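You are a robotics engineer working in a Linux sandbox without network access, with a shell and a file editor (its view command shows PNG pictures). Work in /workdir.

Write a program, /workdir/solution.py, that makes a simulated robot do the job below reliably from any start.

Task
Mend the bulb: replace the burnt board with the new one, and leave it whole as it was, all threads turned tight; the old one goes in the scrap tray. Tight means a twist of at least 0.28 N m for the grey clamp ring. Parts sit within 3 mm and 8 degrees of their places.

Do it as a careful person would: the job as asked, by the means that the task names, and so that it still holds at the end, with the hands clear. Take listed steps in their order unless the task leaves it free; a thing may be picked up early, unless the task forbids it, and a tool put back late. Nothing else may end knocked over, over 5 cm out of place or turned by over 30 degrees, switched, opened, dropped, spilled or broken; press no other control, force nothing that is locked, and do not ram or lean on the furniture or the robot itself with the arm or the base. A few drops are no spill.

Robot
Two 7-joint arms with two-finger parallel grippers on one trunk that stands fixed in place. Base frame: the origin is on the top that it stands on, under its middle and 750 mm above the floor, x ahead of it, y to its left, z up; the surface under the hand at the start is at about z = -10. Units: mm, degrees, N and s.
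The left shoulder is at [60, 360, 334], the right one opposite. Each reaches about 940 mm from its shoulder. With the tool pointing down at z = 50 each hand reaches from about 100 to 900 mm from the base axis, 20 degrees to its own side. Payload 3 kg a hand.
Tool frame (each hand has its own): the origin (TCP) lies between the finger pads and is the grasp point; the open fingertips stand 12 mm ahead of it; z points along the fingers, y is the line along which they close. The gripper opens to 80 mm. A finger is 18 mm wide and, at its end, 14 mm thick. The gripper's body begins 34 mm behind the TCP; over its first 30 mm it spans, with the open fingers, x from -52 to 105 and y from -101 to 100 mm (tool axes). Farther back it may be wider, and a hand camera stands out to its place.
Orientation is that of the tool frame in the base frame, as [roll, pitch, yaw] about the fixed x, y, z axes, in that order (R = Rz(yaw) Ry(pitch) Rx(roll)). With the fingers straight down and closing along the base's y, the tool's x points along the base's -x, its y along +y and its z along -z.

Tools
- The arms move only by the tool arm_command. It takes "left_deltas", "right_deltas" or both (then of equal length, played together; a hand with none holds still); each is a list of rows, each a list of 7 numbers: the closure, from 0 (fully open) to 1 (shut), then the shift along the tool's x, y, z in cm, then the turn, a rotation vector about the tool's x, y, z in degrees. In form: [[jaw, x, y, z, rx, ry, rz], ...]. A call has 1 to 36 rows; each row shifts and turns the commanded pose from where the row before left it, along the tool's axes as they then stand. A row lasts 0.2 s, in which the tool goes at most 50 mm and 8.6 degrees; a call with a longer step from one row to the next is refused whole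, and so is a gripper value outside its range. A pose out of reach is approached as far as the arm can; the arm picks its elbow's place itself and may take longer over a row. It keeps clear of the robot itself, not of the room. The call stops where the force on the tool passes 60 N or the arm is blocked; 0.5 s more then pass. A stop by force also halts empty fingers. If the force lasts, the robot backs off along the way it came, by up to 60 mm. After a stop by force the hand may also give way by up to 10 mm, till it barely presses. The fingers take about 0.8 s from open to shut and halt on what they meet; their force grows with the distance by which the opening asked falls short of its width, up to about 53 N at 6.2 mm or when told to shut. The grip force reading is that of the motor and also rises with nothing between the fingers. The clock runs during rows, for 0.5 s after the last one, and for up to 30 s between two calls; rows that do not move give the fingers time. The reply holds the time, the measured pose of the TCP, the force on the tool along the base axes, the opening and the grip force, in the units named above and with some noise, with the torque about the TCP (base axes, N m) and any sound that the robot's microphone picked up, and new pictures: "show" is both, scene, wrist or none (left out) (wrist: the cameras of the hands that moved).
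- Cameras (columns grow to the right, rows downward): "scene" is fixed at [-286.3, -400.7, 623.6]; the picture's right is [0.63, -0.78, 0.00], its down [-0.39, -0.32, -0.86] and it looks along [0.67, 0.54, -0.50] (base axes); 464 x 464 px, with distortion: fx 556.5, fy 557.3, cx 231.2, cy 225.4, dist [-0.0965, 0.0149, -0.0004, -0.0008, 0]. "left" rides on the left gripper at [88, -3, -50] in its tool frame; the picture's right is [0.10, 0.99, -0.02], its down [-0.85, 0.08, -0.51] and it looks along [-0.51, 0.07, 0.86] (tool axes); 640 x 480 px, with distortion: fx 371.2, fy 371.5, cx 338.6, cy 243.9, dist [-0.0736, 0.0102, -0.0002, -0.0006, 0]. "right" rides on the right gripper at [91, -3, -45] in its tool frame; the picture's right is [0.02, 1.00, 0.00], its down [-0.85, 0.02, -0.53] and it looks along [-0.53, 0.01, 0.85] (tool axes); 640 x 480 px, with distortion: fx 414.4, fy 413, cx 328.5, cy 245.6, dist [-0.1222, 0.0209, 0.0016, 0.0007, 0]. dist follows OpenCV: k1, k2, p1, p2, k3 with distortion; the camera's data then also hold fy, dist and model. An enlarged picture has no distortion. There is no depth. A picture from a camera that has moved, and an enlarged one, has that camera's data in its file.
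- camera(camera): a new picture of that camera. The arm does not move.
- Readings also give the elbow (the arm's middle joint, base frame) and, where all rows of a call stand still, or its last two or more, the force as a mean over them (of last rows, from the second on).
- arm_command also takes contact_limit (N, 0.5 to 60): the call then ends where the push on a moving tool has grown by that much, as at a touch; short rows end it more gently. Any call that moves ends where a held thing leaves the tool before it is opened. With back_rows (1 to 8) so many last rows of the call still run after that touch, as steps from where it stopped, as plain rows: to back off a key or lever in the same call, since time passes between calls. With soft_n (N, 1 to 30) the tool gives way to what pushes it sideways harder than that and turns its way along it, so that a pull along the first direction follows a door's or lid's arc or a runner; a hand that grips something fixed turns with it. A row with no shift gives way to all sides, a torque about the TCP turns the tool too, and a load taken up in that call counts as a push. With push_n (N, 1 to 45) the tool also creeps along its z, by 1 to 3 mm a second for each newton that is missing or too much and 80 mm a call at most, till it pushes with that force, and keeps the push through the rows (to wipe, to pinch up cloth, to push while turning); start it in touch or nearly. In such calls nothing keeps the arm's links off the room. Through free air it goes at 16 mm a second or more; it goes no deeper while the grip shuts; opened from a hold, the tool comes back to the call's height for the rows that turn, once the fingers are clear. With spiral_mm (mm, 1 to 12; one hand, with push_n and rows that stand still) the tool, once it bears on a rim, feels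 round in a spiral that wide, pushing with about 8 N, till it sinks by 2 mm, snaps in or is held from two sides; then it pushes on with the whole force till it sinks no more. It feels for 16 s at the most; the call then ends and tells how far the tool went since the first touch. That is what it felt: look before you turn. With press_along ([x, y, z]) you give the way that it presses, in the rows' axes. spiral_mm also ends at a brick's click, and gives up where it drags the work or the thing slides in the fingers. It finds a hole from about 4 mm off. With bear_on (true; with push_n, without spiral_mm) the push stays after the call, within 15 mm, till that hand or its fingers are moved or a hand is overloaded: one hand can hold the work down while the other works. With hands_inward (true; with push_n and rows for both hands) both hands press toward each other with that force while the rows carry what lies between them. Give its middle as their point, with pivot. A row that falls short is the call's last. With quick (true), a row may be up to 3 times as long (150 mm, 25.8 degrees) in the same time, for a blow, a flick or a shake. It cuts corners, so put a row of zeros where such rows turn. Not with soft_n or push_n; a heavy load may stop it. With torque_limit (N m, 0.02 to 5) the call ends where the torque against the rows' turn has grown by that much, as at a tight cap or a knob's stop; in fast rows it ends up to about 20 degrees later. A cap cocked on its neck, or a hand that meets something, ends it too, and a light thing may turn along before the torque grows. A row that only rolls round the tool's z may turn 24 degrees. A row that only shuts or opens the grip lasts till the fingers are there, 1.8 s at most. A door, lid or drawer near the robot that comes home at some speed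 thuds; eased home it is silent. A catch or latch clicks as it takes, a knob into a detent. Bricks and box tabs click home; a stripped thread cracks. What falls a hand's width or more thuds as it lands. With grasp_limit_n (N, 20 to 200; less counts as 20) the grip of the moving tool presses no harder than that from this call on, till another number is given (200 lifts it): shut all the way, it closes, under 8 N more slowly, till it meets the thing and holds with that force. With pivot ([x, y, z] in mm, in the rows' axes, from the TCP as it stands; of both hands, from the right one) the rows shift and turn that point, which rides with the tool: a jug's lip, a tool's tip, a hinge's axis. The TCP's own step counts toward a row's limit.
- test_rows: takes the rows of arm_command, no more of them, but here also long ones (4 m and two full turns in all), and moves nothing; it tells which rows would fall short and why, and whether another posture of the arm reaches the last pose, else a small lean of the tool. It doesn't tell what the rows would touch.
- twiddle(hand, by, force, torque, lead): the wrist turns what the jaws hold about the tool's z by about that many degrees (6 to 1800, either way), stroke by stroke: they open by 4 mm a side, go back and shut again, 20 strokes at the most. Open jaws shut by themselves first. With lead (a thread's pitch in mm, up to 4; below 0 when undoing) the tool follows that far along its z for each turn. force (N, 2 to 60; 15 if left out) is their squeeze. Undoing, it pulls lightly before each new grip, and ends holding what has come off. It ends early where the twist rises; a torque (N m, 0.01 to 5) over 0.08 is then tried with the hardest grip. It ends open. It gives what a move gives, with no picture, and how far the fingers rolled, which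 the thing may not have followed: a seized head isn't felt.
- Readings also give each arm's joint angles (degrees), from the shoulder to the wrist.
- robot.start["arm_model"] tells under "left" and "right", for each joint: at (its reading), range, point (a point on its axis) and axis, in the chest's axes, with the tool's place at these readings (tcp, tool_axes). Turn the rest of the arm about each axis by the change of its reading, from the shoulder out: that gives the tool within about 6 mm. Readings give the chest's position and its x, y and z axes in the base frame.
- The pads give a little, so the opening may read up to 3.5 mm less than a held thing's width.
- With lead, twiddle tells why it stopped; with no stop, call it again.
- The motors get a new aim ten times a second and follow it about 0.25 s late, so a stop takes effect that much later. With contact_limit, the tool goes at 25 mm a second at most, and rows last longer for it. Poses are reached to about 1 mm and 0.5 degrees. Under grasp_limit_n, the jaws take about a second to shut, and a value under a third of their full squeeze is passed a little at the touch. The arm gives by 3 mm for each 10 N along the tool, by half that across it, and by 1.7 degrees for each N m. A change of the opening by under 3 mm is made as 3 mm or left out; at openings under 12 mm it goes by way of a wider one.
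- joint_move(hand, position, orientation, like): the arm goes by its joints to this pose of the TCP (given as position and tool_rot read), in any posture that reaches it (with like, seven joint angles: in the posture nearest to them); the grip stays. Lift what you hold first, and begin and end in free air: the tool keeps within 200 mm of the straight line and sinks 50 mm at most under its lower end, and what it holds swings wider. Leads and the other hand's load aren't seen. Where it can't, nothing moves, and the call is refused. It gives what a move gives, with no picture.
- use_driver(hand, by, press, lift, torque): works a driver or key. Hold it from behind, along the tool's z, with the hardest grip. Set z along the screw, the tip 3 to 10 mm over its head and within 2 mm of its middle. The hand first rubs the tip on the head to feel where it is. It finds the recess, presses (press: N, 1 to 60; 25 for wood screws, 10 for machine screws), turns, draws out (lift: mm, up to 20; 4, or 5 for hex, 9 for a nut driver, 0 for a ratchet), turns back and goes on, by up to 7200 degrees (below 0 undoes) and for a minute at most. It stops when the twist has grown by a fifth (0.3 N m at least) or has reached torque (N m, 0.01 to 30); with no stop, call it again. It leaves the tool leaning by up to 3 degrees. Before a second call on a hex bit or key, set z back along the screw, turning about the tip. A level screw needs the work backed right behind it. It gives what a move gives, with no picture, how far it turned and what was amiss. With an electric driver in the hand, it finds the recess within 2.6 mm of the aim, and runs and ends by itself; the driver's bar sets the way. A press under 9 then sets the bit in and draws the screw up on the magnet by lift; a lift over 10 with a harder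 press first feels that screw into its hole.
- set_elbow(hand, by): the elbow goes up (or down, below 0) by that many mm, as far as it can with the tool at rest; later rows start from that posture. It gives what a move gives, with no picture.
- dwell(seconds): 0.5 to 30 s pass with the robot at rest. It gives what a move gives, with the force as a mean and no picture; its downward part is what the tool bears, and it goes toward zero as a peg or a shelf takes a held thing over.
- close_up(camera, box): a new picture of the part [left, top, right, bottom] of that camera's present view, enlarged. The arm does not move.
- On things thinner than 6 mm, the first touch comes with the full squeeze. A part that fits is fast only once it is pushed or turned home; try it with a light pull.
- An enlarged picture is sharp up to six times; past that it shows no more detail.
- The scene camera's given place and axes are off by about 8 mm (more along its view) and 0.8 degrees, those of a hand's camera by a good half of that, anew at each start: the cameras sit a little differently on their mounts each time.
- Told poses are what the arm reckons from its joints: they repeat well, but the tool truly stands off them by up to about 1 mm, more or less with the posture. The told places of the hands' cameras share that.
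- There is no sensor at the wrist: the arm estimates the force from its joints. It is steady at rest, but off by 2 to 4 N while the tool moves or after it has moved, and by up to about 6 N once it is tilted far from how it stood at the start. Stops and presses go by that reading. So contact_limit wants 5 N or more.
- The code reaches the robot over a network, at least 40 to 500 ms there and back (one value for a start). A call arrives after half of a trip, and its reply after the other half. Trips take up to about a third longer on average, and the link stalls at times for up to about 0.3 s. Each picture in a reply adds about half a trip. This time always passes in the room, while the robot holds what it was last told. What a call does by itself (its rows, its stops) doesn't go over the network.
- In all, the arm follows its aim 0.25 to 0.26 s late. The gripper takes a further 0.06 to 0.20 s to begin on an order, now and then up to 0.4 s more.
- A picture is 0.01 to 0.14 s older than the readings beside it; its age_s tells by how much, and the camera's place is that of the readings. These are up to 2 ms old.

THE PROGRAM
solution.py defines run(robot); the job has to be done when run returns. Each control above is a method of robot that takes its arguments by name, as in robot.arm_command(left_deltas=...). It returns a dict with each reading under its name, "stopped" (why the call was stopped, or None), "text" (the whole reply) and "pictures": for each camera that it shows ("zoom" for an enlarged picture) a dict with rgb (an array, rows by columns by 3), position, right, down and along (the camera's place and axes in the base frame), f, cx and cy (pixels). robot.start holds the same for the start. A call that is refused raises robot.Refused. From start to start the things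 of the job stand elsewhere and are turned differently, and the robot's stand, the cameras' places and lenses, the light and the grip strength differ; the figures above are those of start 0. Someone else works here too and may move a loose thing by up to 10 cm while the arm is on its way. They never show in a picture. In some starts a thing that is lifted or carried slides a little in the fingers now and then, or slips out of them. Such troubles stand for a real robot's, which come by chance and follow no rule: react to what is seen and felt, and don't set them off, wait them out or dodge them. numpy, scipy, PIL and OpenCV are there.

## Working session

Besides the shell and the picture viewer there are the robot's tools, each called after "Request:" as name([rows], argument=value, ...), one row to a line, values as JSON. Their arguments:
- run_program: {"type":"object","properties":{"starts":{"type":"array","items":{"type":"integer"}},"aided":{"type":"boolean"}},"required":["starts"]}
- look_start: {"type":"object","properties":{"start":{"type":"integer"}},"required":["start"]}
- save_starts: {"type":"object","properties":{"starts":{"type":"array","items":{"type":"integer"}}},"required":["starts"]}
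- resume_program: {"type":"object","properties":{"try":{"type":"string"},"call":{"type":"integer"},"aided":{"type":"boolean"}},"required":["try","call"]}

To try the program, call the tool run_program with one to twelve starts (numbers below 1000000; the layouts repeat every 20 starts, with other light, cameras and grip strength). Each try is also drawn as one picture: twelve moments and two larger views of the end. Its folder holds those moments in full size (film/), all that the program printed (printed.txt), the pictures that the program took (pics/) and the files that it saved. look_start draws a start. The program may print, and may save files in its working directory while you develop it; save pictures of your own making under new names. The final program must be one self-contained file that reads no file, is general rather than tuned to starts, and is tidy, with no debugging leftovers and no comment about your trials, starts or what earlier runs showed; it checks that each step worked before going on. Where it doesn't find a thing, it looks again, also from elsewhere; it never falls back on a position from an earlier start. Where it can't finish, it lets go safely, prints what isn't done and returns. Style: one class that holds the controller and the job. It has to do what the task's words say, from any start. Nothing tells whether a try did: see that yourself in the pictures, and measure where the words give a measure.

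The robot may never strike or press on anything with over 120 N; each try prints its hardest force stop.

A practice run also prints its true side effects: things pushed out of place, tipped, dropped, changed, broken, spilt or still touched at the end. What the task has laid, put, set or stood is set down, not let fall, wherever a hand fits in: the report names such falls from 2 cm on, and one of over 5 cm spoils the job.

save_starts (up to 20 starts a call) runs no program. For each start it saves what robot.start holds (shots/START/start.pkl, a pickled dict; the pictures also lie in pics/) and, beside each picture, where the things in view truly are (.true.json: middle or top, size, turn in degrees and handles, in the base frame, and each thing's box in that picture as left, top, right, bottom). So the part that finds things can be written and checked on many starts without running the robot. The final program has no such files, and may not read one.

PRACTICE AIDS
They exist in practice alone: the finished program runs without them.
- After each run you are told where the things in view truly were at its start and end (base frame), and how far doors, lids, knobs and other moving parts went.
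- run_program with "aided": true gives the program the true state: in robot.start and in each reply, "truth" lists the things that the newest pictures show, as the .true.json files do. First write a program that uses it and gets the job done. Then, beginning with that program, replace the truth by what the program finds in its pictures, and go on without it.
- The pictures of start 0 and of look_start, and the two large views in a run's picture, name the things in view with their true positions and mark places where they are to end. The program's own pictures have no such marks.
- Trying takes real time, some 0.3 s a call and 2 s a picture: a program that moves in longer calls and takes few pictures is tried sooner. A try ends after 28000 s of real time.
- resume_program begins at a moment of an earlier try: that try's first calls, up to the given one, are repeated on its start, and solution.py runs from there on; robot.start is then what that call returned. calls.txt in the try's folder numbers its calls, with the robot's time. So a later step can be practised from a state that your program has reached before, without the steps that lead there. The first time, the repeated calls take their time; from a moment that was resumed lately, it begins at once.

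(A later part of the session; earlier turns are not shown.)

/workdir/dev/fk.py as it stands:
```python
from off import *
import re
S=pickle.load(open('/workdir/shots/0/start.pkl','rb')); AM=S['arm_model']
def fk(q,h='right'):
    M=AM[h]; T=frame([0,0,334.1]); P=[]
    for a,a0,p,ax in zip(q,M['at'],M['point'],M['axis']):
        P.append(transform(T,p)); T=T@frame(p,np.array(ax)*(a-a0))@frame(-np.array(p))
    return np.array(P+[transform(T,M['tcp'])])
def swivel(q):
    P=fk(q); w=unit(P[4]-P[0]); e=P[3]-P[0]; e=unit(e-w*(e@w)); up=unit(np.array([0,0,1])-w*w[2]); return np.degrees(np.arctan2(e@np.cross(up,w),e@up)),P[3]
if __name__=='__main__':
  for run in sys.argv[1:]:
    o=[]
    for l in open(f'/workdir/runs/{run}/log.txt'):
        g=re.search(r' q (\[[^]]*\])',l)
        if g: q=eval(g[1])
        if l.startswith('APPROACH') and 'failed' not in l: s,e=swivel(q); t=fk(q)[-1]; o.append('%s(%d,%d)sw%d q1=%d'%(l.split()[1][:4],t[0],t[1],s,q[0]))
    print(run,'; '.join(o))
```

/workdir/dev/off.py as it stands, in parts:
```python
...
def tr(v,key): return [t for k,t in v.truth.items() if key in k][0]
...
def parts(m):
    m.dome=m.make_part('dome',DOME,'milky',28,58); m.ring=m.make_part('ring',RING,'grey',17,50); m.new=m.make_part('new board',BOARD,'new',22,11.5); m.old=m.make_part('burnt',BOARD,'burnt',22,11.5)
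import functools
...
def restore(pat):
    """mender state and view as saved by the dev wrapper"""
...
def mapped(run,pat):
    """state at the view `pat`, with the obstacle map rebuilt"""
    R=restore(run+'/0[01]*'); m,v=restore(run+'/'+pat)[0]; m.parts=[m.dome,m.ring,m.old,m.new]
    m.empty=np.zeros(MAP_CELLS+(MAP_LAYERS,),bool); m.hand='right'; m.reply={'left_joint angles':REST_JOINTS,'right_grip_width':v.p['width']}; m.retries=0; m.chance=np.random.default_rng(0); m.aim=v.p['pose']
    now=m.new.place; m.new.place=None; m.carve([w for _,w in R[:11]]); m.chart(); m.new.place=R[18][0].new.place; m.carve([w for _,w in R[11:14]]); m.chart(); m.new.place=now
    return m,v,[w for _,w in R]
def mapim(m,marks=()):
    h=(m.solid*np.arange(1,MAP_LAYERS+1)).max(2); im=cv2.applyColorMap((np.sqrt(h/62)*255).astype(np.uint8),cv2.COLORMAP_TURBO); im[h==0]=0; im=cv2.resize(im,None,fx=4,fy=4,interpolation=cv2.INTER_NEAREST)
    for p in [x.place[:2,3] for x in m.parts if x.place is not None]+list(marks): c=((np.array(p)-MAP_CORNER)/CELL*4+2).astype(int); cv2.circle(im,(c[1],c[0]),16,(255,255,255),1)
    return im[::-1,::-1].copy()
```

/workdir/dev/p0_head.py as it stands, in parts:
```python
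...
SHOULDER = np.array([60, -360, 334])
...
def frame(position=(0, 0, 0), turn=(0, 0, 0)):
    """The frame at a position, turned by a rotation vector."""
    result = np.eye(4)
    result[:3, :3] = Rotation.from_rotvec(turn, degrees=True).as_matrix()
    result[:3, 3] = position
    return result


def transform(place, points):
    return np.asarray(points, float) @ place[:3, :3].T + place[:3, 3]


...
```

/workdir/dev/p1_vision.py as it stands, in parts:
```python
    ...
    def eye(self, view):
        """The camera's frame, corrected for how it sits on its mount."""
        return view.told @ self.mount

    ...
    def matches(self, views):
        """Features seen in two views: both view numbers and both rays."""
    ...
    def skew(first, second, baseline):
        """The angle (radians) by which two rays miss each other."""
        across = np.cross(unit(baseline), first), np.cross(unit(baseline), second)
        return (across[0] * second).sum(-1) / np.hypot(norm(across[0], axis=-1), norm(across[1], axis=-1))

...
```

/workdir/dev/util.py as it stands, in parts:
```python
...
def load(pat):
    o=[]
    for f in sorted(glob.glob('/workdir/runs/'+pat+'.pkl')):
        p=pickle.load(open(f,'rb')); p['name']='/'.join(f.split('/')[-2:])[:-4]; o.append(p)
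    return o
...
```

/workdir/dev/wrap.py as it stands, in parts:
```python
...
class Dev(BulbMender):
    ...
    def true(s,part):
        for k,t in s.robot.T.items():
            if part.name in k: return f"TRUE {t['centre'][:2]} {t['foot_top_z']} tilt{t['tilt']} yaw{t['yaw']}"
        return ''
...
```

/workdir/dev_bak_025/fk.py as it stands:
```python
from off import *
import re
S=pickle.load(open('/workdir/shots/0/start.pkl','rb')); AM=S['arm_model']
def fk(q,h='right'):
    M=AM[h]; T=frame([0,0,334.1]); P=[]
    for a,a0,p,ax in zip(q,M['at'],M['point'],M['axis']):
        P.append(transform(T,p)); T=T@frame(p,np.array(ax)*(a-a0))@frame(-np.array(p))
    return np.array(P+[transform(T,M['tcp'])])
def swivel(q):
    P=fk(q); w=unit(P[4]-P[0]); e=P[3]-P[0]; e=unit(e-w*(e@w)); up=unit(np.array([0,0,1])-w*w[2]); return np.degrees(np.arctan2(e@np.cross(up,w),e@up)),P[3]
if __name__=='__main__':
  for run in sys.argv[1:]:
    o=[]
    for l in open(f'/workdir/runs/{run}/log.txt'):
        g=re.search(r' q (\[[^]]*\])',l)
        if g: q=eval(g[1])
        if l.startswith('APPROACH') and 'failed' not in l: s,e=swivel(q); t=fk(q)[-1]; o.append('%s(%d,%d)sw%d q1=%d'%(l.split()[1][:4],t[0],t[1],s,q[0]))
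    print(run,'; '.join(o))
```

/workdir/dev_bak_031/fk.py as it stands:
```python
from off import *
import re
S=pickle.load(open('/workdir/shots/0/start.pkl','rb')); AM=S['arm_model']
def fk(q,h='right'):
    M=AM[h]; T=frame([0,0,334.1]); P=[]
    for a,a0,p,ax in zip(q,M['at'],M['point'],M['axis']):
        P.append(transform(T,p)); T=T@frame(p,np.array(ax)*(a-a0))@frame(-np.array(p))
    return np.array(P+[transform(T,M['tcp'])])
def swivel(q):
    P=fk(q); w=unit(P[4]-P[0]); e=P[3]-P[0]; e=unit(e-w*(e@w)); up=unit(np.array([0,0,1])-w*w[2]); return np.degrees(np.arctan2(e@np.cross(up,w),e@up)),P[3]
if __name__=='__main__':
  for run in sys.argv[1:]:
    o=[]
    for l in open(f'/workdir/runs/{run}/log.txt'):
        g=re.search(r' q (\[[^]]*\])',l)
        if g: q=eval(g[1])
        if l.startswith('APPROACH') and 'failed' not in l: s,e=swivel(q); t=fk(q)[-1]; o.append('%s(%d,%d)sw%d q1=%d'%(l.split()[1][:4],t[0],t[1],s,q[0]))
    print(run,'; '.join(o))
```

```bash
cd /workdir/dev; cat >> t15.py <<'E'
dev=np.array([norm(fk(q)[4]-SHOULDER-w) for q,w in zip(Q,W)])
print()
for lo in range(-10,60,5):
    k=(bend>=lo)&(bend<lo+5)&np.array([d[0]!='037_start71' for d in D])
    if k.any(): print(lo,k.sum(),'wrist off',np.percentile(dev[k],[50,90,100]).round())
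last=None
for d,b,w,x in zip(D,bend,W,dev):
    if x>62 and (d[0]!='037_start71' or d[2]<205):
        if last!=(d[0],d[2]//8): print(d[0],d[1],d[2],d[3].round(),d[4],'bend %.0f span %.0f off %.0f'%(b,norm(w),x))
        last=(d[0],d[2]//8)
E
python3 t15.py | tail -n +18
```

```text
-10 9 wrist off [52. 64. 64.]
-5 3 wrist off [61. 61. 61.]
0 17 wrist off [ 45. 102. 102.]
5 34 wrist off [ 62. 101. 107.]
10 137 wrist off [40. 80. 93.]
15 232 wrist off [33. 70. 94.]
20 263 wrist off [28. 59. 89.]
25 330 wrist off [29. 55. 76.]
30 861 wrist off [29. 49. 79.]
35 1392 wrist off [28. 47. 73.]
40 1757 wrist off [27. 44. 80.]
45 1128 wrist off [21. 36. 78.]
50 771 wrist off [16. 35. 79.]
55 595 wrist off [15. 30. 81.]
035_start1049 survey 57 [ 334. -122.   92. -300.  -15.    0.] [-107   -5  161  159   86    3  -91] bend 4 span 235 off 100
035_start1049 remove_ring 117 [ 180.  -40.   18. -240.    0.    0.] [ -66  -23  151  155   70   11 -102] bend 12 span 276 off 80
035_start1049 remove_ring 120 [ 180.  -40.   39. -240.   -0.    0.] [-49 -21 135 157  67  16 -99] bend 15 span 268 off 81
035_start1049 scrap_old_board 178 [ 164.  218.  123. -260.  -15. -360.] [-55 -30 137 124  56  28 -61] bend 27 span 453 off 66
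035_start1049 scrap_old_board 364 [ 190.  242.  121. -220.  -15. -360.] [ -64  -35  138  113   55   44 -102] bend 42 span 506 off 62
035_start1049 scrap_old_board 466 [ 199.  265.   85.   -0.   30. -360.] [-71 -54 131  92  67  79  35] bend 67 span 587 off 63
035_start1049 scrap_old_board 492 [ 351. -229.  349. -360.   34.   -0.] [-56 -47  60 132  31 112 -16] bend 110 span 422 off 72
035_start1083 survey 56 [ 337. -120.   96.  -20.  -15.   -0.] [ 28   1   8 161 -56  15 111] bend 20 span 260 off 65
035_start1086 fit_new_board 260 [ 239.  -15.   46. -210.   15.   -0.] [ 23  19  35 149 -63  29 -32] bend 26 span 319 off 76
035_start1086 fit_new_board 264 [ 238.  -15.   15. -210.   15.   -0.] [ 41  22  17 147 -65  23 -28] bend 21 span 328 off 78
035_start1104 fit_ring 256 [ 267.  218.  164. -137.   21.    0.] [  28   26   42  122  -59   29 -107] bend 28 span 465 off 66
035_start1132 fit_dome 312 [ 306.  252.  101. -160.   30.   -0.] [ 69  33   0 110 -57  26 -80] bend 29 span 516 off 66
035_start1132 fit_dome 375 [ 301. -260.  322. -270.   55.   -0.] [ 60 -26  -9 150 -34 102 -29] bend 116 span 325 off 66
035_start1132 fit_dome 410 [ 310. -324.  103. -270.   55. -360.] [-32  10  64 160 -55  70  -8] bend 66 span 260 off 68
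035_start1132 fit_dome 416 [ 309. -324.   23. -270.   55. -360.] [-11  30  39 154 -69  73   6] bend 54 span 289 off 71
035_start1132 fit_dome 426 [ 285. -232.   28. -210.  -33.    0.] [  60   16  -35  159   56   44 -180] bend 41 span 268 off 66
035_start1132 fit_dome 464 [ 214. -129.  115. -300.   15. -360.] [-14 -61  88 162  66  72 -49] bend 50 span 247 off 72
035_start1132 fit_dome 491 [ 284. -211.   26. -210.  -33. -360.] [  62   17  -34  158   59   44 -179] bend 40 span 272 off 65
035_start1132 fit_dome 529 [ 254. -186.  323. -340.   30. -360.] [-33 -62  55 145  34 111 -27] bend 104 span 351 off 77
035_start1132 fit_dome 600 [ 204. -169.  323. -300.   30.   -0.] [-14 -68  56 148  27 107 -51] bend 106 span 340 off 66
035_start1132 fit_dome 672 [ 242. -189.  323. -340.   30.   -0.] [-35 -68  55 146  35 115 -30] bend 105 span 342 off 81
035_start1132 fit_dome 714 [ 267. -189.  312.  -30.   25.   -0.] [-17 -53  36 156  40  95  25] bend 91 span 290 off 68
035_start1132 fit_dome 746 [ 240. -166.  323. -320.   30.   -0.] [-28 -66  58 143  32 111 -41] bend 105 span 360 off 77
035_start1132 fit_dome 818 [ 268. -170.  323.    0.   30. -360.] [-40 -63  56 143  42 115 -12] bend 101 span 350 off 90
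035_start1132 fit_dome 849 [ 284. -231.   28. -210.  -33.    0.] [  62   17  -37  159   57   44 -180] bend 41 span 267 off 64
035_start1132 fit_dome 886 [ 270. -161.  115. -360.   15.   -0.] [-34 -60  86 161  73  78 -12] bend 46 span 244 off 77
035_start1132 fit_dome 962 [ 224. -166.  105.  -40.   55.   -0.] [  8   1  14 164  55  61  13] bend 61 span 241 off 64
035_start1132 fit_dome 968 [ 224. -166.   38.  -40.   55. -360.] [  6  18  16 159  58  51   5] bend 51 span 266 off 65
035_start1132 fit_dome 976 [ 284. -211.   41. -210.  -33.   -0.] [  75   16  -46  159   58   47 -177] bend 42 span 268 off 67
035_start1132 fit_dome 1076 [ 239. -193.  269.  -20.   55.   -0.] [ -1 -22  18 154  33  97  21] bend 106 span 305 off 63
035_start1132 fit_dome 1173 [ 260.  259.  131. -150.   25. -360.] [ 45  32  29 112 -64  34 -88] bend 30 span 505 off 72
035_start1132 fit_dome 1176 [ 260.  260.   51. -150.   25. -360.] [ 58  40  14 109 -67  25 -81] bend 23 span 518 off 70
035_start1198 fit_new_board 201 [ 235. -100.   42. -330.    0.   -0.] [-79 -13 150 163  59   8 -17] bend 13 span 241 off 70
035_start1198 fit_new_board 423 [ 229.  -28.  189. -280.  -15.   -0.] [ 12 -31  60 164  63  32 -63] bend 27 span 238 off 63
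035_start1198 fit_new_board 444 [ 321.  238.  125. -180.   30. -360.] [ 36  39  39 106 -70  55 -62] bend 45 span 533 off 69
035_start1198 fit_new_board 455 [ 304.  168.  133. -180.   30.    0.] [ 51  22  18 122 -60  40 -62] bend 39 span 461 off 73
035_start1198 fit_new_board 456 [ 304.  168.   93. -180.   30.    0.] [ 53  27  16 121 -65  39 -57] bend 35 span 465 off 72
035_start1198 fit_new_board 602 [ 198. -139.  253. -160.  -15.   -0.] [ -64   77  117  161  -45   89 -101] bend 79 span 258 off 69
035_start1198 fit_new_board 633 [ 142.  -80.   11. -180.  -30. -360.] [  58   17    8  157   57   29 -169] bend 31 span 278 off 64
035_start1198 fit_new_board 664 [ 153.  -86.   13. -240.   15. -360.] [ 50  16  14 160 -55  20   0] bend 23 span 262 off 69
035_start55 survey 54 [ 169.   47.  101. -140.   -0. -360.] [  -7   33   73  147  -59   37 -104] bend 33 span 334 off 65
035_start56 survey 54 [ 356.  -86.   96. -260.  -15.   -0.] [ -59  -22  108  152   76   33 -118] bend 21 span 294 off 82
035_start56 survey 58 [ 302.  -60.  236. -180.   30. -360.] [-84  30 140 161 -68  48 -72] bend 37 span 251 off 67
035_start56 remove_dome 74 [ 180.    1.   34. -330.   -0. -360.] [-62 -22 146 152  55  14   1] bend 18 span 306 off 66
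035_start56 fit_new_board 176 [ 365.  -87.   97. -240.  -15.   -0.] [ -80  -13  124  150   57   30 -127] bend 30 span 317 off 65
035_start56 fit_new_board 186 [ 350.  -62.   48. -250.  -25.   -0.] [-102  -20  149  146   86   31 -142] bend 16 span 317 off 94
035_start56 fit_new_board 193 [ 340. -162.   58. -240.  -25. -360.] [ -98  -13  132  157   75   36 -155] bend 25 span 269 off 77
035_start56 fit_new_board 200 [ 340. -160.   49. -240.  -25. -360.] [-100  -16  135  155   77   37 -157] bend 24 span 274 off 84
035_start56 fit_new_board 210 [ 340. -160.   17. -240.   -0. -360.] [-104  -22  155  155   68    9 -135] bend 11 span 278 off 81
035_start56 fit_dome 329 [ 180.    1.   24. -330.   -0. -360.] [-64 -24 148 151  59  14  -2] bend 17 span 310 off 68
035_start58 fit_new_board 170 [ 235. -100.   44. -340.    0. -360.] [-82 -12 152 164  54   7  -3] bend 14 span 241 off 62
035_start58 fit_new_board 210 [ 246.   66.   97. -199.   20. -360.] [ 35  16  32 140 -52  36 -47] bend 37 span 378 off 64
035_start58 fit_dome 312 [ 241.   67.  122. -350.  -20. -360.] [ 66   7   0 146 -51  21 103] bend 26 span 344 off 64
035_start60 scrap_old_board 170 [ 368. -127.   31.   -0.   -0.    0.] [-98 -23 147 151  55  14  -3] bend 18 span 313 off 65
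035_start60 fit_new_board 199 [ 220.  -32.   14. -340.   -0. -360.] [-83 -23 160 153  58   8   0] bend 13 span 299 off 69
035_start60 fit_new_board 200 [ 220.  -33.   14. -340.   -0. -360.] [-83 -23 160 153  58   8   0] bend 13 span 299 off 69
036_start1009 remove_dome 91 [ 187.  -26.  108. -260.  -15. -360.] [-51   1 129 165  61   4 -83] bend 11 span 231 off 66
036_start1009 fit_dome 287 [ 196.  -11.   66. -330.  -30. -360.] [115  24 -22 164  42 -26  23] bend -7 span 245 off 64
036_start1009 fit_dome 297 [ 244. -110.   64.  -29.   55.   -0.] [ 82  26 -47 149  67  76   4] bend 60 span 315 off 76
036_start1009 fit_dome 304 [ 244. -111.   71.  -30.   55.   -0.] [ 75  21 -41 150  64  72   6] bend 61 span 310 off 75
036_start1009 fit_dome 312 [ 245. -110.   67. -210.   45.   -0.] [ 94   9 -23 159 -66  44 -17] bend 41 span 262 off 73
036_start1035 survey 40 [ 278.  139.  210. -160.   30.   -0.] [ 38   5  30 136 -57  30 -83] bend 31 span 396 off 63
036_start1035 survey 137 [ 300.  520.  620. -360.   -0.   -0.] [ 21 -49 -25 110 -20 114  -3] bend 118 span 960 off 954
036_start1035 survey 190 [ 197.   24.   90. -260.  -15.   -0.] [-85  -9 164 154  70   8 -89] bend 10 span 284 off 80
036_start1035 remove_dome 214 [ 280.  -40.   20. -210.   -1.    0.] [ -75  -27  143  149   65   18 -143] bend 17 span 319 off 72
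036_start1035 fit_ring 389 [ 378. -138.  259. -250.   55. -360.] [-74   3 129 137 -44  87 -33] bend 94 span 392 off 63
036_start1035 fit_ring 404 [ 360. -161.   53. -270.  -33.    0.] [-118  -13  149  156  101   34 -155] bend 7 span 253 off 102
036_start1035 fit_ring 408 [ 360. -162.   19. -270.  -33.   -0.] [-107  -24  140  154  109   44 -159] bend 4 span 269 off 102
036_start1035 fit_ring 421 [ 344. -133.  204. -220.   30. -360.] [-78  27 127 157 -62  62 -45] bend 51 span 275 off 65
036_start1035 fit_ring 436 [ 371. -148.  259. -270.   55.   -0.] [-29  26  85 128 -44 108 -11] bend 105 span 435 off 72
036_start1035 fit_ring 445 [ 371. -148.   58. -270.   55.   -0.] [ 25  31  22 128 -43  79  -7] bend 80 span 440 off 65
036_start1035 fit_ring 448 [ 160.   41.   99. -300.  -30.    0.] [ -21   60   79  157 -123   55   93] bend -15 span 256 off 102
036_start1035 fit_ring 457 [ 160.   41.   36. -300.  -30. -360.] [ -10   59   66  153 -134   51  101] bend -25 span 285 off 104
036_start1198 survey 72 [ 300.  520.  620. -360.   -0.    0.] [ 22 -49 -25 110 -20 114  -3] bend 119 span 960 off 951
036_start1198 remove_dome 141 [ 139.  -20.   50. -180.   -0.   -0.] [  6  24  55 157 -66  21 -55] bend 18 span 273 off 73
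036_start1198 remove_dome 144 [ 140.  -20.   30. -180.   -0.   -0.] [ 45  17  19 158 -48   7 -67] bend 15 span 279 off 62
036_start1198 scrap_old_board 231 [ 259.   12.  108. -360.   -0. -360.] [-31 -42 101 146  65  46  17] bend 34 span 334 off 69
036_start1198 scrap_old_board 239 [ 230.    0.  104. -160.   15.   -0.] [ -3   9  61 155 -67  19 -78] bend 17 span 280 off 77
036_start1198 scrap_old_board 242 [ 230.    0.  104. -160.   15.   -0.] [ -3   9  61 155 -67  19 -78] bend 17 span 280 off 77
036_start1198 fit_new_board 283 [ 234. -100.   42. -340.    0.   -0.] [-78 -13 149 163  60   8  -8] bend 13 span 241 off 70
036_start1198 fit_dome 456 [ 139.  -19.   18. -180.   -5.   -0.] [ -53  -25  142  153   73   20 -159] bend 15 span 288 off 78
036_start62 remove_ring 181 [ 160.  -40.   25. -330.    0. -360.] [-64 -20 152 157  66  10  -6] bend 12 span 268 off 79
036_start62 remove_ring 184 [ 160.  -40.   44. -330.    0. -360.] [-46 -19 134 159  64  15  -4] bend 16 span 261 off 73
036_start62 scrap_old_board 204 [352. -54.  25.  -0.   0.   0.] [-88 -28 145 144  56  19   5] bend 21 span 350 off 68
036_start62 fit_ring 256 [ 159.  -40.   15. -330.   -0.    0.] [-63 -23 152 155  74  10 -12] bend 10 span 271 off 87
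036_start63 survey 72 [ 316. -556.  146. -300.  -15.   -0.] [-154   82   90  161  -74   74  -55] bend 44 span 248 off 74
036_start63 survey 109 [ 300.  520.  620. -360.   -0.   -0.] [ 21 -49 -24 110 -20 114  -3] bend 118 span 959 off 946
036_start63 survey 117 [ 250.  -59.  339.  -20.   10. -360.] [-23 -71  55 143  55 103  26] bend 79 span 351 off 80
036_start63 survey 120 [ 341.   30.  350. -360.   34. -360.] [-58 -40  84 108  50 112  15] bend 102 span 524 off 70
036_start63 survey 144 [ 330. -140.  340. -280.    0.    0.] [-25 -63  51 147  44  85 -81] bend 77 span 337 off 64
036_start63 survey 164 [ 367. -144.  110. -300.  -15.   -0.] [ 26   0  17 162  59   4 -75] bend 11 span 246 off 66
036_start65 remove_dome 73 [ 181.  -20.   22. -330.   -0.   -0.] [ 40  20  18 155 -52   7  79] bend 14 span 293 off 64
036_start65 remove_ring 103 [ 314.   74.   94. -240.    0. -360.] [  3  29  51 133 -43  34 -29] bend 38 span 416 off 62
036_start65 fit_new_board 166 [ 271. -130.   18. -290.    5.    0.] [ 14  18  20 160 -56  11  20] bend 16 span 262 off 67
036_start66 survey 83 [300. 520. 620.  -0.  -0.  -0.] [ 22 -49 -25 110 -20 114  -4] bend 118 span 960 off 951
036_start67 survey 49 [ 348. -573.  181. -320.  -15. -360.] [-150   82   95  157  -73   72  -33] bend 43 span 265 off 80
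036_start67 survey 67 [ 347. -559.  295. -140.   30.   -0.] [-97 -47  43 155  59  82  53] bend 67 span 283 off 74
036_start67 survey 78 [ 364.  -14.  199. -280.  -15.    0.] [-32 -36  82 146  67  46 -80] bend 33 span 333 off 74
036_start67 survey 99 [ 300.  520.  620. -360.   -0.    0.] [ 21 -49 -25 110 -20 114  -3] bend 119 span 960 off 954
037_start1054 remove_dome 73 [ 321. -139.   18.    0.   -0. -360.] [ 69  20 -15 157  60   5  -5] bend 11 span 276 off 70
037_start1054 fit_dome 411 [ 390. -176.  111. -360.  -15. -360.] [ 40   0 -19 162 -59   6  79] bend 12 span 249 off 66
037_start1054 fit_dome 424 [ 404. -190.   18. -280.   -0.   -0.] [-112  -25  151  150   60   14  -98] bend 16 span 316 off 70
037_start1113 fit_ring 233 [ 320. -200.   77. -240.   55.   -0.] [ 52  12   1 155 -59  60 -12] bend 58 span 292 off 69
037_start1113 fit_ring 264 [ 334. -226.  140. -240.   50.   -0.] [ 17  -5  30 162 -55  57 -26] bend 59 span 254 off 64
037_start1113 fit_ring 272 [ 333. -225.   58. -240.   50.   -0.] [ 17  15  27 156 -70  59  -9] bend 47 span 276 off 78
037_start1113 fit_ring 315 [ 160.   42.   66. -300.  -30.    0.] [ -19   68   72  156 -131   60   92] bend -21 span 270 off 96
037_start1113 fit_ring 320 [ 161.   41.   13. -300.  -30.   -0.] [  -7   61   61  151 -138   52  104] bend -28 span 299 off 103
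037_start1132 fit_dome 366 [ 288. -198.  151. -180.  -15. -360.] [ -82   65   98  163  -59   72 -104] bend 56 span 241 off 68
037_start1132 fit_dome 375 [ 245. -183.  105.  -30.   55.   -0.] [-105   -9  126  157   49   71    8] bend 70 span 281 off 64
037_start1132 fit_dome 376 [ 246. -184.   65.  -30.   55.   -0.] [-109  -21  133  154   57   73    0] bend 64 span 293 off 71
037_start1132 fit_dome 389 [ 396. -229.   58.  -30.  -33. -360.] [-102  -29  156  159   67  -23   20] bend 3 span 245 off 93
037_start1132 fit_dome 393 [ 396. -229.   72.  -30.  -33. -360.] [-80 -31 134 165  49 -14  39] bend 5 span 239 off 62
037_start1132 fit_dome 409 [ 323. -226.   67. -240.   50. -360.] [ 42  11   5 158 -65  54 -11] bend 48 span 266 off 74
037_start1132 fit_dome 417 [ 323. -226.   69. -240.   50. -360.] [ 42  10   5 158 -65  55 -11] bend 49 span 267 off 75
037_start66 survey 40 [ 327.  149.  223. -180.   30.   -0.] [ 31  12  36 125 -53  45 -73] bend 46 span 451 off 66
037_start67 survey 53 [ 200.   57.  103. -260.  -15.   -0.] [-73 -10 152 150  60  11 -79] bend 15 span 312 off 74
037_start67 scrap_old_board 152 [ 295.  -98.   31. -350.   -0.    0.] [-85 -20 148 156  62  12  -7] bend 15 span 281 off 74
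037_start69 remove_dome 74 [ 180.  -40.   20. -330.    0.    0.] [-68 -22 153 156  68  10 -11] bend 12 span 276 off 78
037_start69 remove_ring 91 [ 322.   33.   93. -210.    0. -360.] [-12  34  62 138 -55  38 -55] bend 35 span 386 off 62
037_start69 remove_ring 103 [ 322.   33.   94. -210.    0.   -0.] [-12  34  62 138 -54  38 -56] bend 36 span 386 off 62
037_start69 remove_ring 104 [ 322.   33.   94. -210.    0.   -0.] [-12  33  62 138 -54  38 -56] bend 36 span 386 off 63
037_start70 survey 40 [ 307.  237.  218. -160.   30.    0.] [ 42  21  29 115 -57  39 -87] bend 39 span 499 off 64
037_start71 fit_new_board 179 [ 364.  -31.  135. -200.   30.   -0.] [ 61   4  -9 147 -60  32 -55] bend 32 span 332 off 67
037_start71 fit_new_board 188 [ 423.  -61.  108. -360.  -25.   -0.] [ 75  14 -40 146 -68   6 105] bend 11 span 328 off 84
037_start71 fit_new_board 195 [ 424.  -61.   30. -360.  -25.   -0.] [ 89  39 -50 145 -45 -14  96] bend 1 span 351 off 63
037_start71 fit_new_board 200 [ 300. -100.   45. -240.  -25. -360.] [  21   30    0  141 -114  -28   17] bend 16 span 269 off 147
037_start78 remove_dome 69 [ 140.  -20.   47. -180.   -0. -360.] [ 26  16  37 159 -53  12 -64] bend 17 span 273 off 64
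037_start78 remove_dome 73 [ 140.  -20.   19. -180.   -0. -360.] [ 54  19  10 157 -49   4 -66] bend 12 span 283 off 65
037_start78 fit_new_board 220 [ 235. -100.   12. -360.   -0. -360.] [ 35  20   5 159 -70   1 110] bend 7 span 253 off 84
037_start78 fit_dome 392 [ 139.  -21.   19. -179.   -0. -360.] [ 48  20  15 156 -57   6 -60] bend 12 span 281 off 72
```

```bash
cd /workdir/dev; ls ../runs/037_start71/*.pkl | sed -n 10,42p | xargs -n1 basename | tr '\n' ' '; sed -i "s/m.make_part('dome',DOME,'milky',28,58); m.ring=m.make_part('ring',RING,'grey',17,50); m.new=m.make_part('new board',BOARD,'new',22,11.5); m.old=m.make_part('burnt',BOARD,'burnt',22,11.5)/None; m.make_parts()/" off.py; cat > t16.py <<'E'
from off import *
m,v,vs=mapped('037_start71','039*')
cv2.imwrite('/workdir/pics/m.png',mapim(m))
for k,t in v.truth.items(): print(k,t['centre'],t.get('size'),t.get('yaw'),t.get('foot_top_z'))
print([(x,int((m.solid[int((x+40)/5),100]*np.arange(1,63)).max()*5)) for x in range(400,600,10)])
E
python3 t16.py
```

```text
010_sweep.pkl 011_sweep.pkl 012_survey.pkl 013_survey.pkl 014_survey.pkl 015_search.pkl 016_search.pkl 017_search.pkl 018_confirm_z.pkl 019_confirm_z.pkl 020_measure_ring_z.pkl 021_measure_ring_z.pkl 022_confirm_z.pkl 023_confirm_z.pkl 024_over_tray.pkl 025_confirm_z.pkl 026_over_tray.pkl 027_measure_pins_z.pkl 028_measure_pins_z.pkl 029_measure_pins_z.pkl 030_fit_new_board.pkl 031_confirm_z.pkl 032_confirm_z.pkl 033_locate.pkl 034_locate.pkl 035_locate.pkl 036_search.pkl 037_search.pkl 038_search.pkl 039_confirm_z.pkl 040_confirm_z.pkl 041_confirm_z.pkl 042_confirm_z.pkl new board [424.0, -62.0, 3.0] [39.0, 39.0, 20.0] 73.0 [-7.0, 13.0]
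white bulb dome [160.0, 141.0, 16.0] [56.0, 56.0, 47.0] 23.0 [-7.0, 39.0]
frosted plastic cup [549.0, -348.0, 56.0] [82.0, 82.0, 126.0] 170.0 [-7.0, 119.0]
leaflet [568.0, -22.0, 124.0] [415.0, 190.0, 262.0] -85.0 [-7.0, 255.0]
spray bottle [351.0, -362.0, 128.0] [111.0, 58.0, 270.0] -100.0 [-7.0, 262.0]
scrap tray [183.0, -14.0, 5.0] [116.0, 87.0, 25.0] -130.0 [-7.0, 18.0]
grey clamp ring [280.0, 200.0, 1.0] [49.0, 49.0, 16.0] -47.0 [-7.0, 9.0]
burnt board [183.0, -14.0, 7.0] [39.0, 39.0, 20.0] -17.0 [-3.0, 17.0]
[(400, 0), (410, 0), (420, 0), (430, 0), (440, 0), (450, 0), (460, 0), (470, 15), (480, 160), (490, 275), (500, 310), (510, 310), (520, 310), (530, 310), (540, 310), (550, 310), (560, 310), (570, 310), (580, 310), (590, 310)]
```

View /workdir/pics/m.png

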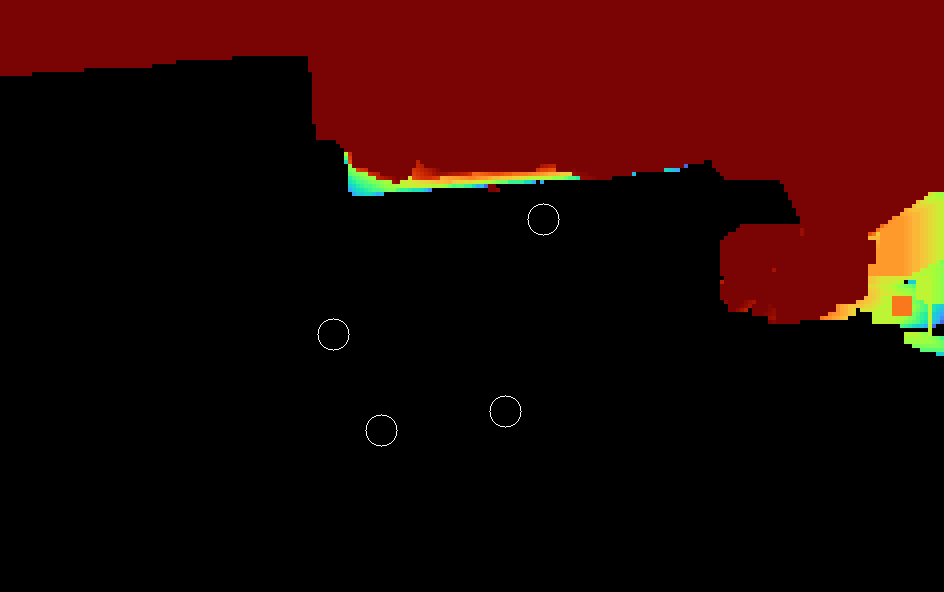

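```bash
cd /workdir/dev; cat p1_vision.py; python3 - <<'E'
import json,glob
for s in range(20):
    for f in glob.glob(f'/workdir/shots/{s}/pics/*.true.json'):
        d=json.load(open(f)); d=d if isinstance(d,list) else d.get('things',d)
        L=[t for t in d if 'leaflet' in t['name']]
        if L: print(s,L[0].get('centre'),L[0].get('size'),L[0].get('yaw')); break
E
```

```text
    # ------------------------------------------------------------------ pictures

    def make_view(self, picture, pose, width):
        """A picture with its lens, the hand's pose and the pixels that the fingers leave free."""
        camera = frame(picture["position"])
        camera[:3, :3] = np.transpose([picture["right"], picture["down"], picture["along"]])
        lens = np.array([[picture["f"], 0, picture["cx"]],
                         [0, picture.get("fy") or picture["f"], picture["cy"]], [0, 0, 1]])
        rgb = np.ascontiguousarray(picture["rgb"], np.uint8)
        view = SimpleNamespace(
            rgb=rgb, log=np.log(cv2.GaussianBlur(rgb.astype(np.float32), (0, 0), 1.0) + 4),
            lens=lens, dist=np.array(picture.get("dist", np.zeros(5)), float), told=camera,
            tool=hand_frame(pose), free=np.ones(rgb.shape[:2], np.uint8), masks=None, features=None)
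        for side in (-1, 1):
            corners = [(face * x, side * (width / 2 + y), z) for face in (-1, 1)
                       for x, y, z in ((10, -1, 12.5), (10, 15, 12.5), (12, -2.5, 0), (13, -1, -26), (13, 30, -26))]
            outline = self.project(view, transform(view.tool, corners))
            cv2.fillConvexPoly(view.free, cv2.convexHull(outline.astype(np.int32)), 0)
        return view

    def eye(self, view):
        """The camera's frame, corrected for how it sits on its mount."""
        return view.told @ self.mount

    def project(self, view, points):
        local = transform(inv(self.eye(view)), points)
        x, y = np.moveaxis(local[..., :2] / np.maximum(local[..., 2:], 1.0), -1, 0)
        k1, k2, p1, p2, k3 = view.dist
        r2 = np.minimum(x * x + y * y, 3.0)
        gain = 1 + r2 * (k1 + r2 * (k2 + r2 * k3)) + 2 * np.clip(p1 * y + p2 * x, -0.02, 0.02)
        return np.stack([x * gain + p2 * r2, y * gain + p1 * r2], -1) * view.lens.diagonal()[:2] + view.lens[:2, 2]

    @staticmethod
    def rays(view, pixels):
        """Unit rays through pixels, in the camera's axes."""
        flat = cv2.undistortPoints(np.array(pixels, float).reshape(-1, 1, 2), view.lens, view.dist)[:, 0]
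        return unit(np.c_[flat, np.ones(len(flat))])

    def sample(self, view, points, *images):
        """Whether each point is in sight, and what the images hold there."""
        column, row = np.moveaxis(np.rint(self.project(view, points)).astype(int), -1, 0)
        rows, columns = view.free.shape
        inside = (row > 2) & (row < rows - 3) & (column > 2) & (column < columns - 3)
        row, column = row * inside, column * inside
        return [inside & (view.free[row, column] > 0)] + [image[row, column] for image in images]

    # ------------------------------------------------------------------ colours

    @staticmethod
    def tones(view):
        """Green over red, green over blue, and brightness, all as logarithms."""
        red, green, blue = np.moveaxis(view.log, -1, 0)
        return np.dstack([green - red, green - blue, (red + green + blue) / 3])

    def learn_colours(self, views):
        """Takes the colour of white things, that of the table and how wear shifts it from views of the bench."""
        whites, tables, shifts = [], [], []
        for view in views:
            tones = self.tones(view)[::3, ::3][view.rgb[::3, ::3].max(-1) < 245]
            table = np.median(tones[abs(tones[:, 2] - np.percentile(tones[:, 2], 35)) < 0.2], 0)
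            tables.append(table)
            whites.append(tones[tones[:, 2] > table[2] + 0.5])
            shifts.append(tones[(abs(tones - table - [-0.11, 0.05, 0.05]) < [0.06, 0.13, 0.18]).all(1)] - table)
        self.white = np.median(np.concatenate(whites), 0) * [1, 1, 0]
        self.table_tone = np.median(tables, 0) - self.white
        shifts = np.concatenate(shifts)
        self.wear = np.median(shifts[:, 1] / shifts[:, 0])

    def masks(self, view):
        """The pixels of each kind of surface."""
        if view.masks is None:
            cyan, yellow, level = np.moveaxis(cv2.blur(self.tones(view), (3, 3)) - self.white, -1, 0)
            table_cyan, table_yellow, table_level = self.table_tone
            green = (cyan + 1.3 * yellow) / (table_cyan + 1.3 * table_yellow)
            plain = np.hypot(cyan - table_cyan, yellow - table_yellow) < 0.06
            level = level - (np.median(level[plain]) if plain.mean() > 0.03 else table_level)
            grey = (abs(cyan - 0.02) < 0.08) & (green < 0.5)
            paint = ((green > 0.55) & (abs(cyan - table_cyan + 0.03) < 0.17) & (level < 0.35)
                     & (yellow > 0.4 * table_yellow) & (yellow < table_yellow + 0.2))
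            faded = (abs(yellow - table_yellow - self.wear * (cyan - table_cyan)) < 0.04) & (abs(level) < 0.28)
            wooden = (yellow > max(0.12, 0.75 * table_yellow)) & (abs(level) < 0.42)
            worn = (abs(cyan - table_cyan + 0.18) < 0.18) & (faded | wooden)
            table = ndimage.binary_propagation(ndimage.binary_erosion(paint, iterations=4), mask=paint | worn)
            table |= ~ndimage.binary_propagation(ndimage.binary_erosion(~table, iterations=4), mask=~table)
            white = grey & (abs(yellow + 0.02) < 0.14) & (level > 0.2)
            shaded = (abs(cyan - 0.02) < 0.08) & (abs(yellow - 0.04) < 0.14) & (green < 0.75) & ~faded
            blue = (cyan - yellow > 0.2) & (yellow < -0.07)
            brown = (cyan < -0.1) & (cyan + yellow > -0.15) & (level < 0.1)
            view.masks = {
                "table": ndimage.binary_erosion(table, iterations=4), "green": paint, "blue": blue, "white": white,
                "red": (cyan < -0.55) & (cyan + yellow < -0.3),
                "grey": ndimage.binary_closing(grey & (abs(yellow + 0.12) < 0.11) & (level < 0.3), iterations=3),
                "milky": ndimage.binary_propagation(white, mask=white | shaded),
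                "new": ndimage.binary_closing(white | blue, iterations=6),
                "burnt": ndimage.binary_closing(brown | grey & (level < -0.5), iterations=6)}
        return view.masks

    def share(self, views, kind, points):
        """The share of the views in which each point shows this kind of surface."""
        hits, seen = np.zeros((2,) + points.shape[:-1])
        for view in views:
            visible, hit = self.sample(view, points, self.masks(view)[kind])
            hits += hit & visible
            seen += visible
        return hits / np.maximum(seen, min(2, len(views)))

    def layer(self, height):
        """The map's cells at a height over the table."""
        cells = np.moveaxis(np.indices(MAP_CELLS), 0, -1) * CELL + MAP_CORNER
        return np.dstack([cells, np.full(MAP_CELLS, self.table + height)])

    # ------------------------------------------------------------------ calibration

    def matches(self, views):
        """Features seen in two views: both view numbers and both rays."""
        sift = cv2.SIFT_create(1200, contrastThreshold=0.02, enable_precise_upscale=True)
        for view in views:
            if view.features is None:
                grey = cv2.createCLAHE(2, (4, 4)).apply(cv2.cvtColor(view.rgb, cv2.COLOR_RGB2GRAY))
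                keys, marks = sift.detectAndCompute(grey, cv2.erode(view.free, np.ones((25, 25))))
                view.features = self.rays(view, [key.pt for key in keys]), np.sqrt(marks / marks.sum(1, keepdims=True))
        found = []
        for (i, a), (j, b) in combinations(enumerate(views), 2):
            nearest = cv2.BFMatcher().knnMatch(a.features[1], b.features[1], k=2)
            pairs = [(m.queryIdx, m.trainIdx) for m, other in nearest if m.distance < 0.78 * other.distance]
            if len(pairs) < 8 or norm(a.told[:3, 3] - b.told[:3, 3]) < 30:
                continue
            first, second = np.transpose(pairs)
            rows = np.c_[np.tile([i, j], (len(pairs), 1)), a.features[0][first], b.features[0][second]]
            miss = self.skew(rows[:, 2:5] @ a.told[:3, :3].T, rows[:, 5:8] @ b.told[:3, :3].T,
                             b.told[:3, 3] - a.told[:3, 3])
            rows = rows[abs(miss) < 0.05]
            if len(rows) >= 8:
                found.append(rows[::max(1, len(rows) // 60)])
        if len(found) < 6:
            raise RuntimeError("the pictures have too little in common to check the camera")
        return np.concatenate(found)

    @staticmethod
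    def skew(first, second, baseline):
        """The angle (radians) by which two rays miss each other."""
        across = np.cross(unit(baseline), first), np.cross(unit(baseline), second)
        return (across[0] * second).sum(-1) / np.hypot(norm(across[0], axis=-1), norm(across[1], axis=-1))

    def calibrate(self, views):
        """Finds how the camera sits on its mount from matched features."""
        found = self.matches(views)
        first, second = found[:, :2].astype(int).T
        told = np.array([view.told for view in views])
        mount_spread, view_spread = np.repeat([5.0, 0.5], 3), np.repeat([0.3, 0.04], 3)

        def sight_lines(errors):
            each = errors[:6] * mount_spread + errors[6:].reshape(-1, 6) * view_spread
            axes = told[:, :3, :3] @ Rotation.from_rotvec(each[:, 3:], degrees=True).as_matrix()
            eyes = told[:, :3, 3] + np.einsum("nij,nj->ni", told[:, :3, :3], each[:, :3])
            return (np.einsum("nij,nj->ni", axes[first], found[:, 2:5]),
                    np.einsum("nij,nj->ni", axes[second], found[:, 5:8]), eyes[second] - eyes[first])

        def misfit(errors, tolerance):
            miss = self.skew(*sight_lines(errors))
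            return np.r_[np.sign(miss) * np.sqrt(np.log1p((miss / tolerance) ** 2)), errors]

        errors = np.zeros(6 + 6 * len(views))
        for tolerance in (0.01, 0.003, 0.0012):
            errors = least_squares(misfit, errors, args=(tolerance,), max_nfev=12).x
        self.mount = frame(*(errors[:6] * mount_spread).reshape(2, 3))

    # ------------------------------------------------------------------ fitting round parts

    @staticmethod
    def outline(tubes, eye):
        """The visible edge points of a part and their directions, in its frame."""
        angles = np.arange(0, 360, 7.5)
        facing, distance = np.degrees(np.arctan2(eye[1], eye[0])), norm(eye[:2])
        points, tangents = [], []
        for inner, outer, foot, top, edge in tubes:
            for radius, height in product((inner, outer), [foot] if edge else [foot, top]):
                if radius > 0:
                    points.append(circle(radius, height, angles))
                    tangents.append(circle(1, 0, angles + 90))
            if edge:
                core, along = circle(outer - edge, top - edge, angles), circle(1, 0, angles + 90)
                bulge = unit(np.cross(along, eye - core))
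                bulge *= np.sign(bulge[:, 2:])
                outward = (bulge[:, :2] * core[:, :2]).sum(1) > 0
                points.append((core + edge * bulge)[outward])
                tangents.append(along[outward])
            if distance > outer:
                for side in (-1, 1):
                    limb = facing + side * np.degrees(np.arccos(outer / distance))
                    points.append(circle(outer, np.arange(foot + 1, top - edge, 2.0), limb))
                    tangents.append(np.tile([0, 0, 1.0], (len(points[-1]), 1)))
        points, tangents = np.concatenate(points), np.concatenate(tangents)
        sight = points[:, None] + unit(eye - points)[:, None] * np.arange(0, 70, 0.7)[:, None]
        visible = tube_distance(tubes, sight).min(1) > -0.2
        return points[visible], tangents[visible]

    def edges(self, view, tubes, place, reach):
        """Outline points in sight, their normals, how far along these an edge lies (nan: none), its contrast."""
        eye = self.eye(view)[:3, 3]
        points, tangents = self.outline(tubes, transform(inv(place), eye))
        points, tangents = transform(place, points), tangents @ place[:3, :3].T
        visible = self.sample(view, points)[0]
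        points, tangents = points[visible], tangents[visible]
        normals = unit(np.cross(tangents, points - eye))
        if not len(points):
            return np.zeros((0, 8))
        pixel = norm(points.mean(0) - eye) / view.lens[0, 0]
        step = max(pixel, 0.15, reach / 8)
        offsets = np.arange(-20, 21) * step
        profile = 0
        for along in (-2, 0, 2):
            line = (points + along * step * tangents)[:, None] + normals[:, None] * offsets[:, None]
            profile = profile + cv2.remap(view.log, self.project(view, line).astype(np.float32), None,
                                          cv2.INTER_LINEAR, borderMode=cv2.BORDER_REPLICATE) / 3
        contrast = norm(profile[:, 3:-1] - profile[:, 1:-3], axis=-1)
        slope = norm(np.exp(profile[:, 2:]) - np.exp(profile[:, :-2]), axis=-1)
        before, here, after = slope[:, :-2], slope[:, 1:-1], slope[:, 2:]
        at = offsets[2:-2] + step * (after - before) / np.maximum(4 * here - 2 * before - 2 * after, 1e-6)
        merit = (here >= np.maximum(before, after)) * (contrast > 0.05) * contrast / (contrast + 0.15)
        merit = merit * np.exp(-0.5 * (at / max(reach, pixel)) ** 2)
        best = np.arange(len(points)), merit.argmax(1)
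        return np.c_[points, normals, np.where(merit[best] > 0.01, at[best], np.nan), contrast[best]]

    def fit(self, views, tubes, place, spread, axes=np.eye(3), reach=4.0):
        """Moves a part's model onto the edges in the views.

        spread tells how far it may shift along and turn about the axes, and grow.
        Gives the place, the growth and the share of the outline that lies on an edge.
        """
        tubes, spread = np.array(tubes, float), np.array(spread, float)
        moved, growth = np.zeros(7), 1.0
        for window in np.geomspace(reach, 0.4, 8):
            found = np.concatenate([self.edges(view, tubes * growth, place, window) for view in views])
            points, normals, offsets = np.split(found[np.isfinite(found[:, 6])], [3, 6], axis=1)
            if len(points) < 15:
                return place, growth, 0.0
            arms = points - place[:3, 3]
            slopes = np.c_[normals @ axes, np.radians(np.cross(arms, normals) @ axes), (arms * normals).sum(1)] * spread
            change = np.zeros(7)
            for _ in range(4):
                misses = offsets[:, 0] - slopes @ change
                weighted = slopes.T / (window ** 2 + 4 * misses ** 2)
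                change = np.linalg.solve(weighted @ slopes + np.eye(7), weighted @ offsets[:, 0] - moved)
            moved += change
            change = change * spread
            place = frame(place[:3, 3] + axes @ change[:3], axes @ change[3:6]) @ frame(-place[:3, 3]) @ place
            growth *= 1 + change[6]
        return place, growth, (abs(misses) < 0.6).sum() / len(found)

0 [561.0, 184.0, 123.0] [421.0, 193.0, 266.0] -98.0
1 [465.0, 175.0, 131.0] [426.0, 196.0, 269.0] -89.0
2 [545.0, 40.0, 124.0] [396.0, 182.0, 250.0] -92.0
3 [615.0, 197.0, 131.0] [421.0, 193.0, 266.0] -99.0
4 [432.0, 144.0, 135.0] [431.0, 198.0, 273.0] -80.0
5 [581.0, 108.0, 125.0] [406.0, 186.0, 256.0] -86.0
6 [632.0, 117.0, 139.0] [453.0, 208.0, 286.0] -95.0
7 [627.0, -32.0, 115.0] [388.0, 178.0, 245.0] -88.0
8 [577.0, 221.0, 135.0] [439.0, 201.0, 278.0] -88.0
9 [554.0, 118.0, 121.0] [409.0, 188.0, 259.0] -83.0
10 [518.0, 391.0, 123.0] [390.0, 179.0, 246.0] -73.0
11 [568.0, -22.0, 124.0] [415.0, 190.0, 262.0] -85.0
12 [415.0, 111.0, 121.0] [393.0, 180.0, 248.0] -91.0
13 [446.0, 241.0, 121.0] [390.0, 179.0, 246.0] -88.0
14 [485.0, 121.0, 118.0] [398.0, 183.0, 251.0] -89.0
15 [575.0, 180.0, 124.0] [424.0, 194.0, 268.0] -87.0
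16 [395.0, 194.0, 118.0] [390.0, 179.0, 246.0] -96.0
17 [562.0, 241.0, 139.0] [443.0, 203.0, 280.0] -102.0
18 [430.0, 79.0, 129.0] [433.0, 199.0, 274.0] -100.0
19 [575.0, 142.0, 135.0] [448.0, 206.0, 283.0] -85.0
```

```bash
cd /workdir/dev; cp -r /workdir/dev /workdir/dev_bak_037; cat > t17.py <<'E'
from off import *
def find_leaflet(self, views):
        found = self.matches(views)
        eyes = np.array([self.eye(view) for view in views])[found[:, :2].astype(int).T]
        first, second = np.einsum("knij,nkj->kni", eyes[..., :3, :3], found[:, 2:].reshape(-1, 2, 3))
        baseline, across = eyes[1, :, :3, 3] - eyes[0, :, :3, 3], np.cross(first, second)
        depths = (np.cross(baseline, second) * across).sum(1) / (across ** 2).sum(1)
        points = eyes[0, :, :3, 3] + first * depths[:, None]
        points = points[(abs(self.skew(first, second, baseline)) < 0.002) & (abs(points[:, 2] - self.table - 160) < 140)]
        best=[]
        for yaw,lean in product(range(-30,31,2),range(10,50,2)):
            face=frame(turn=[0,0,yaw])@frame(turn=[0,lean,0])
            d=points@face[:3,0]; s=np.sort(d); n=np.searchsorted(s,s+8)-np.arange(len(s)); best.append((n.max(),yaw,lean,s[n.argmax()]+4,face))
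        n,yaw,lean,d,face=max(best,key=lambda b:b[0])
        face=face@frame([d,0,0]); loc=transform(inv(face),points); loc=loc[abs(loc[:,0])<4]
        return len(points),n,yaw,lean,face,np.percentile(loc[:,1],[1,99]),np.percentile(transform(face,loc)[:,2],[1,99])
for run in sorted(r.split('/')[-1] for g in sys.argv[1:] for r in glob.glob('/workdir/runs/'+g)):
    R=restore(run+'/0[01]*'); m=R[14][0]; vs=[w for _,w in R[:11]]; t=tr(R[12][1],'leaflet')
    N,n,yaw,lean,face,ext,zz=find_leaflet(m,vs)
    T=frame(t['centre'],[0,0,t['yaw']+90]); c=transform(inv(face),transform(T,[[-t['size'][1]/2,s*t['size'][0]/2,-t['size'][2]/2] for s in(-1,1)]))
    print(run,N,n,'yaw',yaw,t['yaw']+90,'lean',lean,'foot',c[:,0].round(),'edge margin',(ext-c[:,1]).round(),zz.round())
E
python3 t17.py '037*' '031*'
```

```text
Traceback (most recent call last):
  File "/workdir/dev/t17.py", line 18, in <module>
    R=restore(run+'/0[01]*'); m=R[14][0]; vs=[w for _,w in R[:11]]; t=tr(R[12][1],'leaflet')
                                ~^^^^
IndexError: list index out of range
```

```bash
cd /workdir/dev; python3 t17.py '037*' '036_start6*'
```

```text
036_start61 605 527 yaw 2 1.0 lean 30 foot [-0.  6.] edge margin [ 15. -43.] [ 23. 230.]
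036_start62 977 854 yaw -2 -2.0 lean 30 foot [2. 2.] edge margin [ 19. -12.] [ 22. 162.]
036_start63 319 241 yaw -8 -9.0 lean 30 foot [-0.  6.] edge margin [ 17. -67.] [ 19. 148.]
036_start64 659 528 yaw 10 10.0 lean 30 foot [3. 3.] edge margin [ 12. -16.] [ 26. 242.]
036_start65 529 449 yaw 4 4.0 lean 30 foot [3. 3.] edge margin [ 11. -14.] [ 18. 148.]
036_start66 259 213 yaw -4 -5.0 lean 30 foot [-0.  7.] edge margin [ 16. -18.] [ 18. 161.]
036_start67 267 148 yaw 2 2.0 lean 30 foot [3. 3.] edge margin [ 17. -46.] [ 12. 108.]
037_start1054 667 574 yaw 2 1.0 lean 30 foot [-1.  5.] edge margin [ 10. -13.] [ 16. 206.]
037_start1077 523 450 yaw -12 -12.0 lean 30 foot [2. 2.] edge margin [ 25. -39.] [ 26. 168.]
037_start1113 667 556 yaw 2 2.0 lean 30 foot [2. 2.] edge margin [  9. -61.] [ 23. 214.]
037_start1132 411 333 yaw -2 -1.0 lean 30 foot [ 5. -1.] edge margin [ 21. -11.] [ 28. 229.]
037_start66 276 201 yaw -4 -5.0 lean 30 foot [-1.  6.] edge margin [ 16. -22.] [ 24. 162.]
037_start67 218 132 yaw 2 2.0 lean 30 foot [2. 2.] edge margin [ 26. -40.] [ 14. 111.]
037_start68 530 416 yaw 2 2.0 lean 30 foot [4. 4.] edge margin [ 19. -42.] [ 18. 137.]
037_start69 799 666 yaw 6 7.0 lean 30 foot [ 6. -0.] edge margin [ 17. -11.] [ 16. 181.]
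037_start70 389 329 yaw 16 16.0 lean 30 foot [2. 2.] edge margin [ 15. -46.] [ 23. 184.]
037_start71 689 547 yaw 4 5.0 lean 30 foot [ 6. -0.] edge margin [ 24. -11.] [ 18. 146.]
037_start72 684 539 yaw 0 -1.0 lean 30 foot [-1.  5.] edge margin [10. -9.] [ 22. 233.]
037_start78 589 510 yaw -10 -10.0 lean 30 foot [3. 3.] edge margin [ 13. -15.] [ 17. 239.]
```

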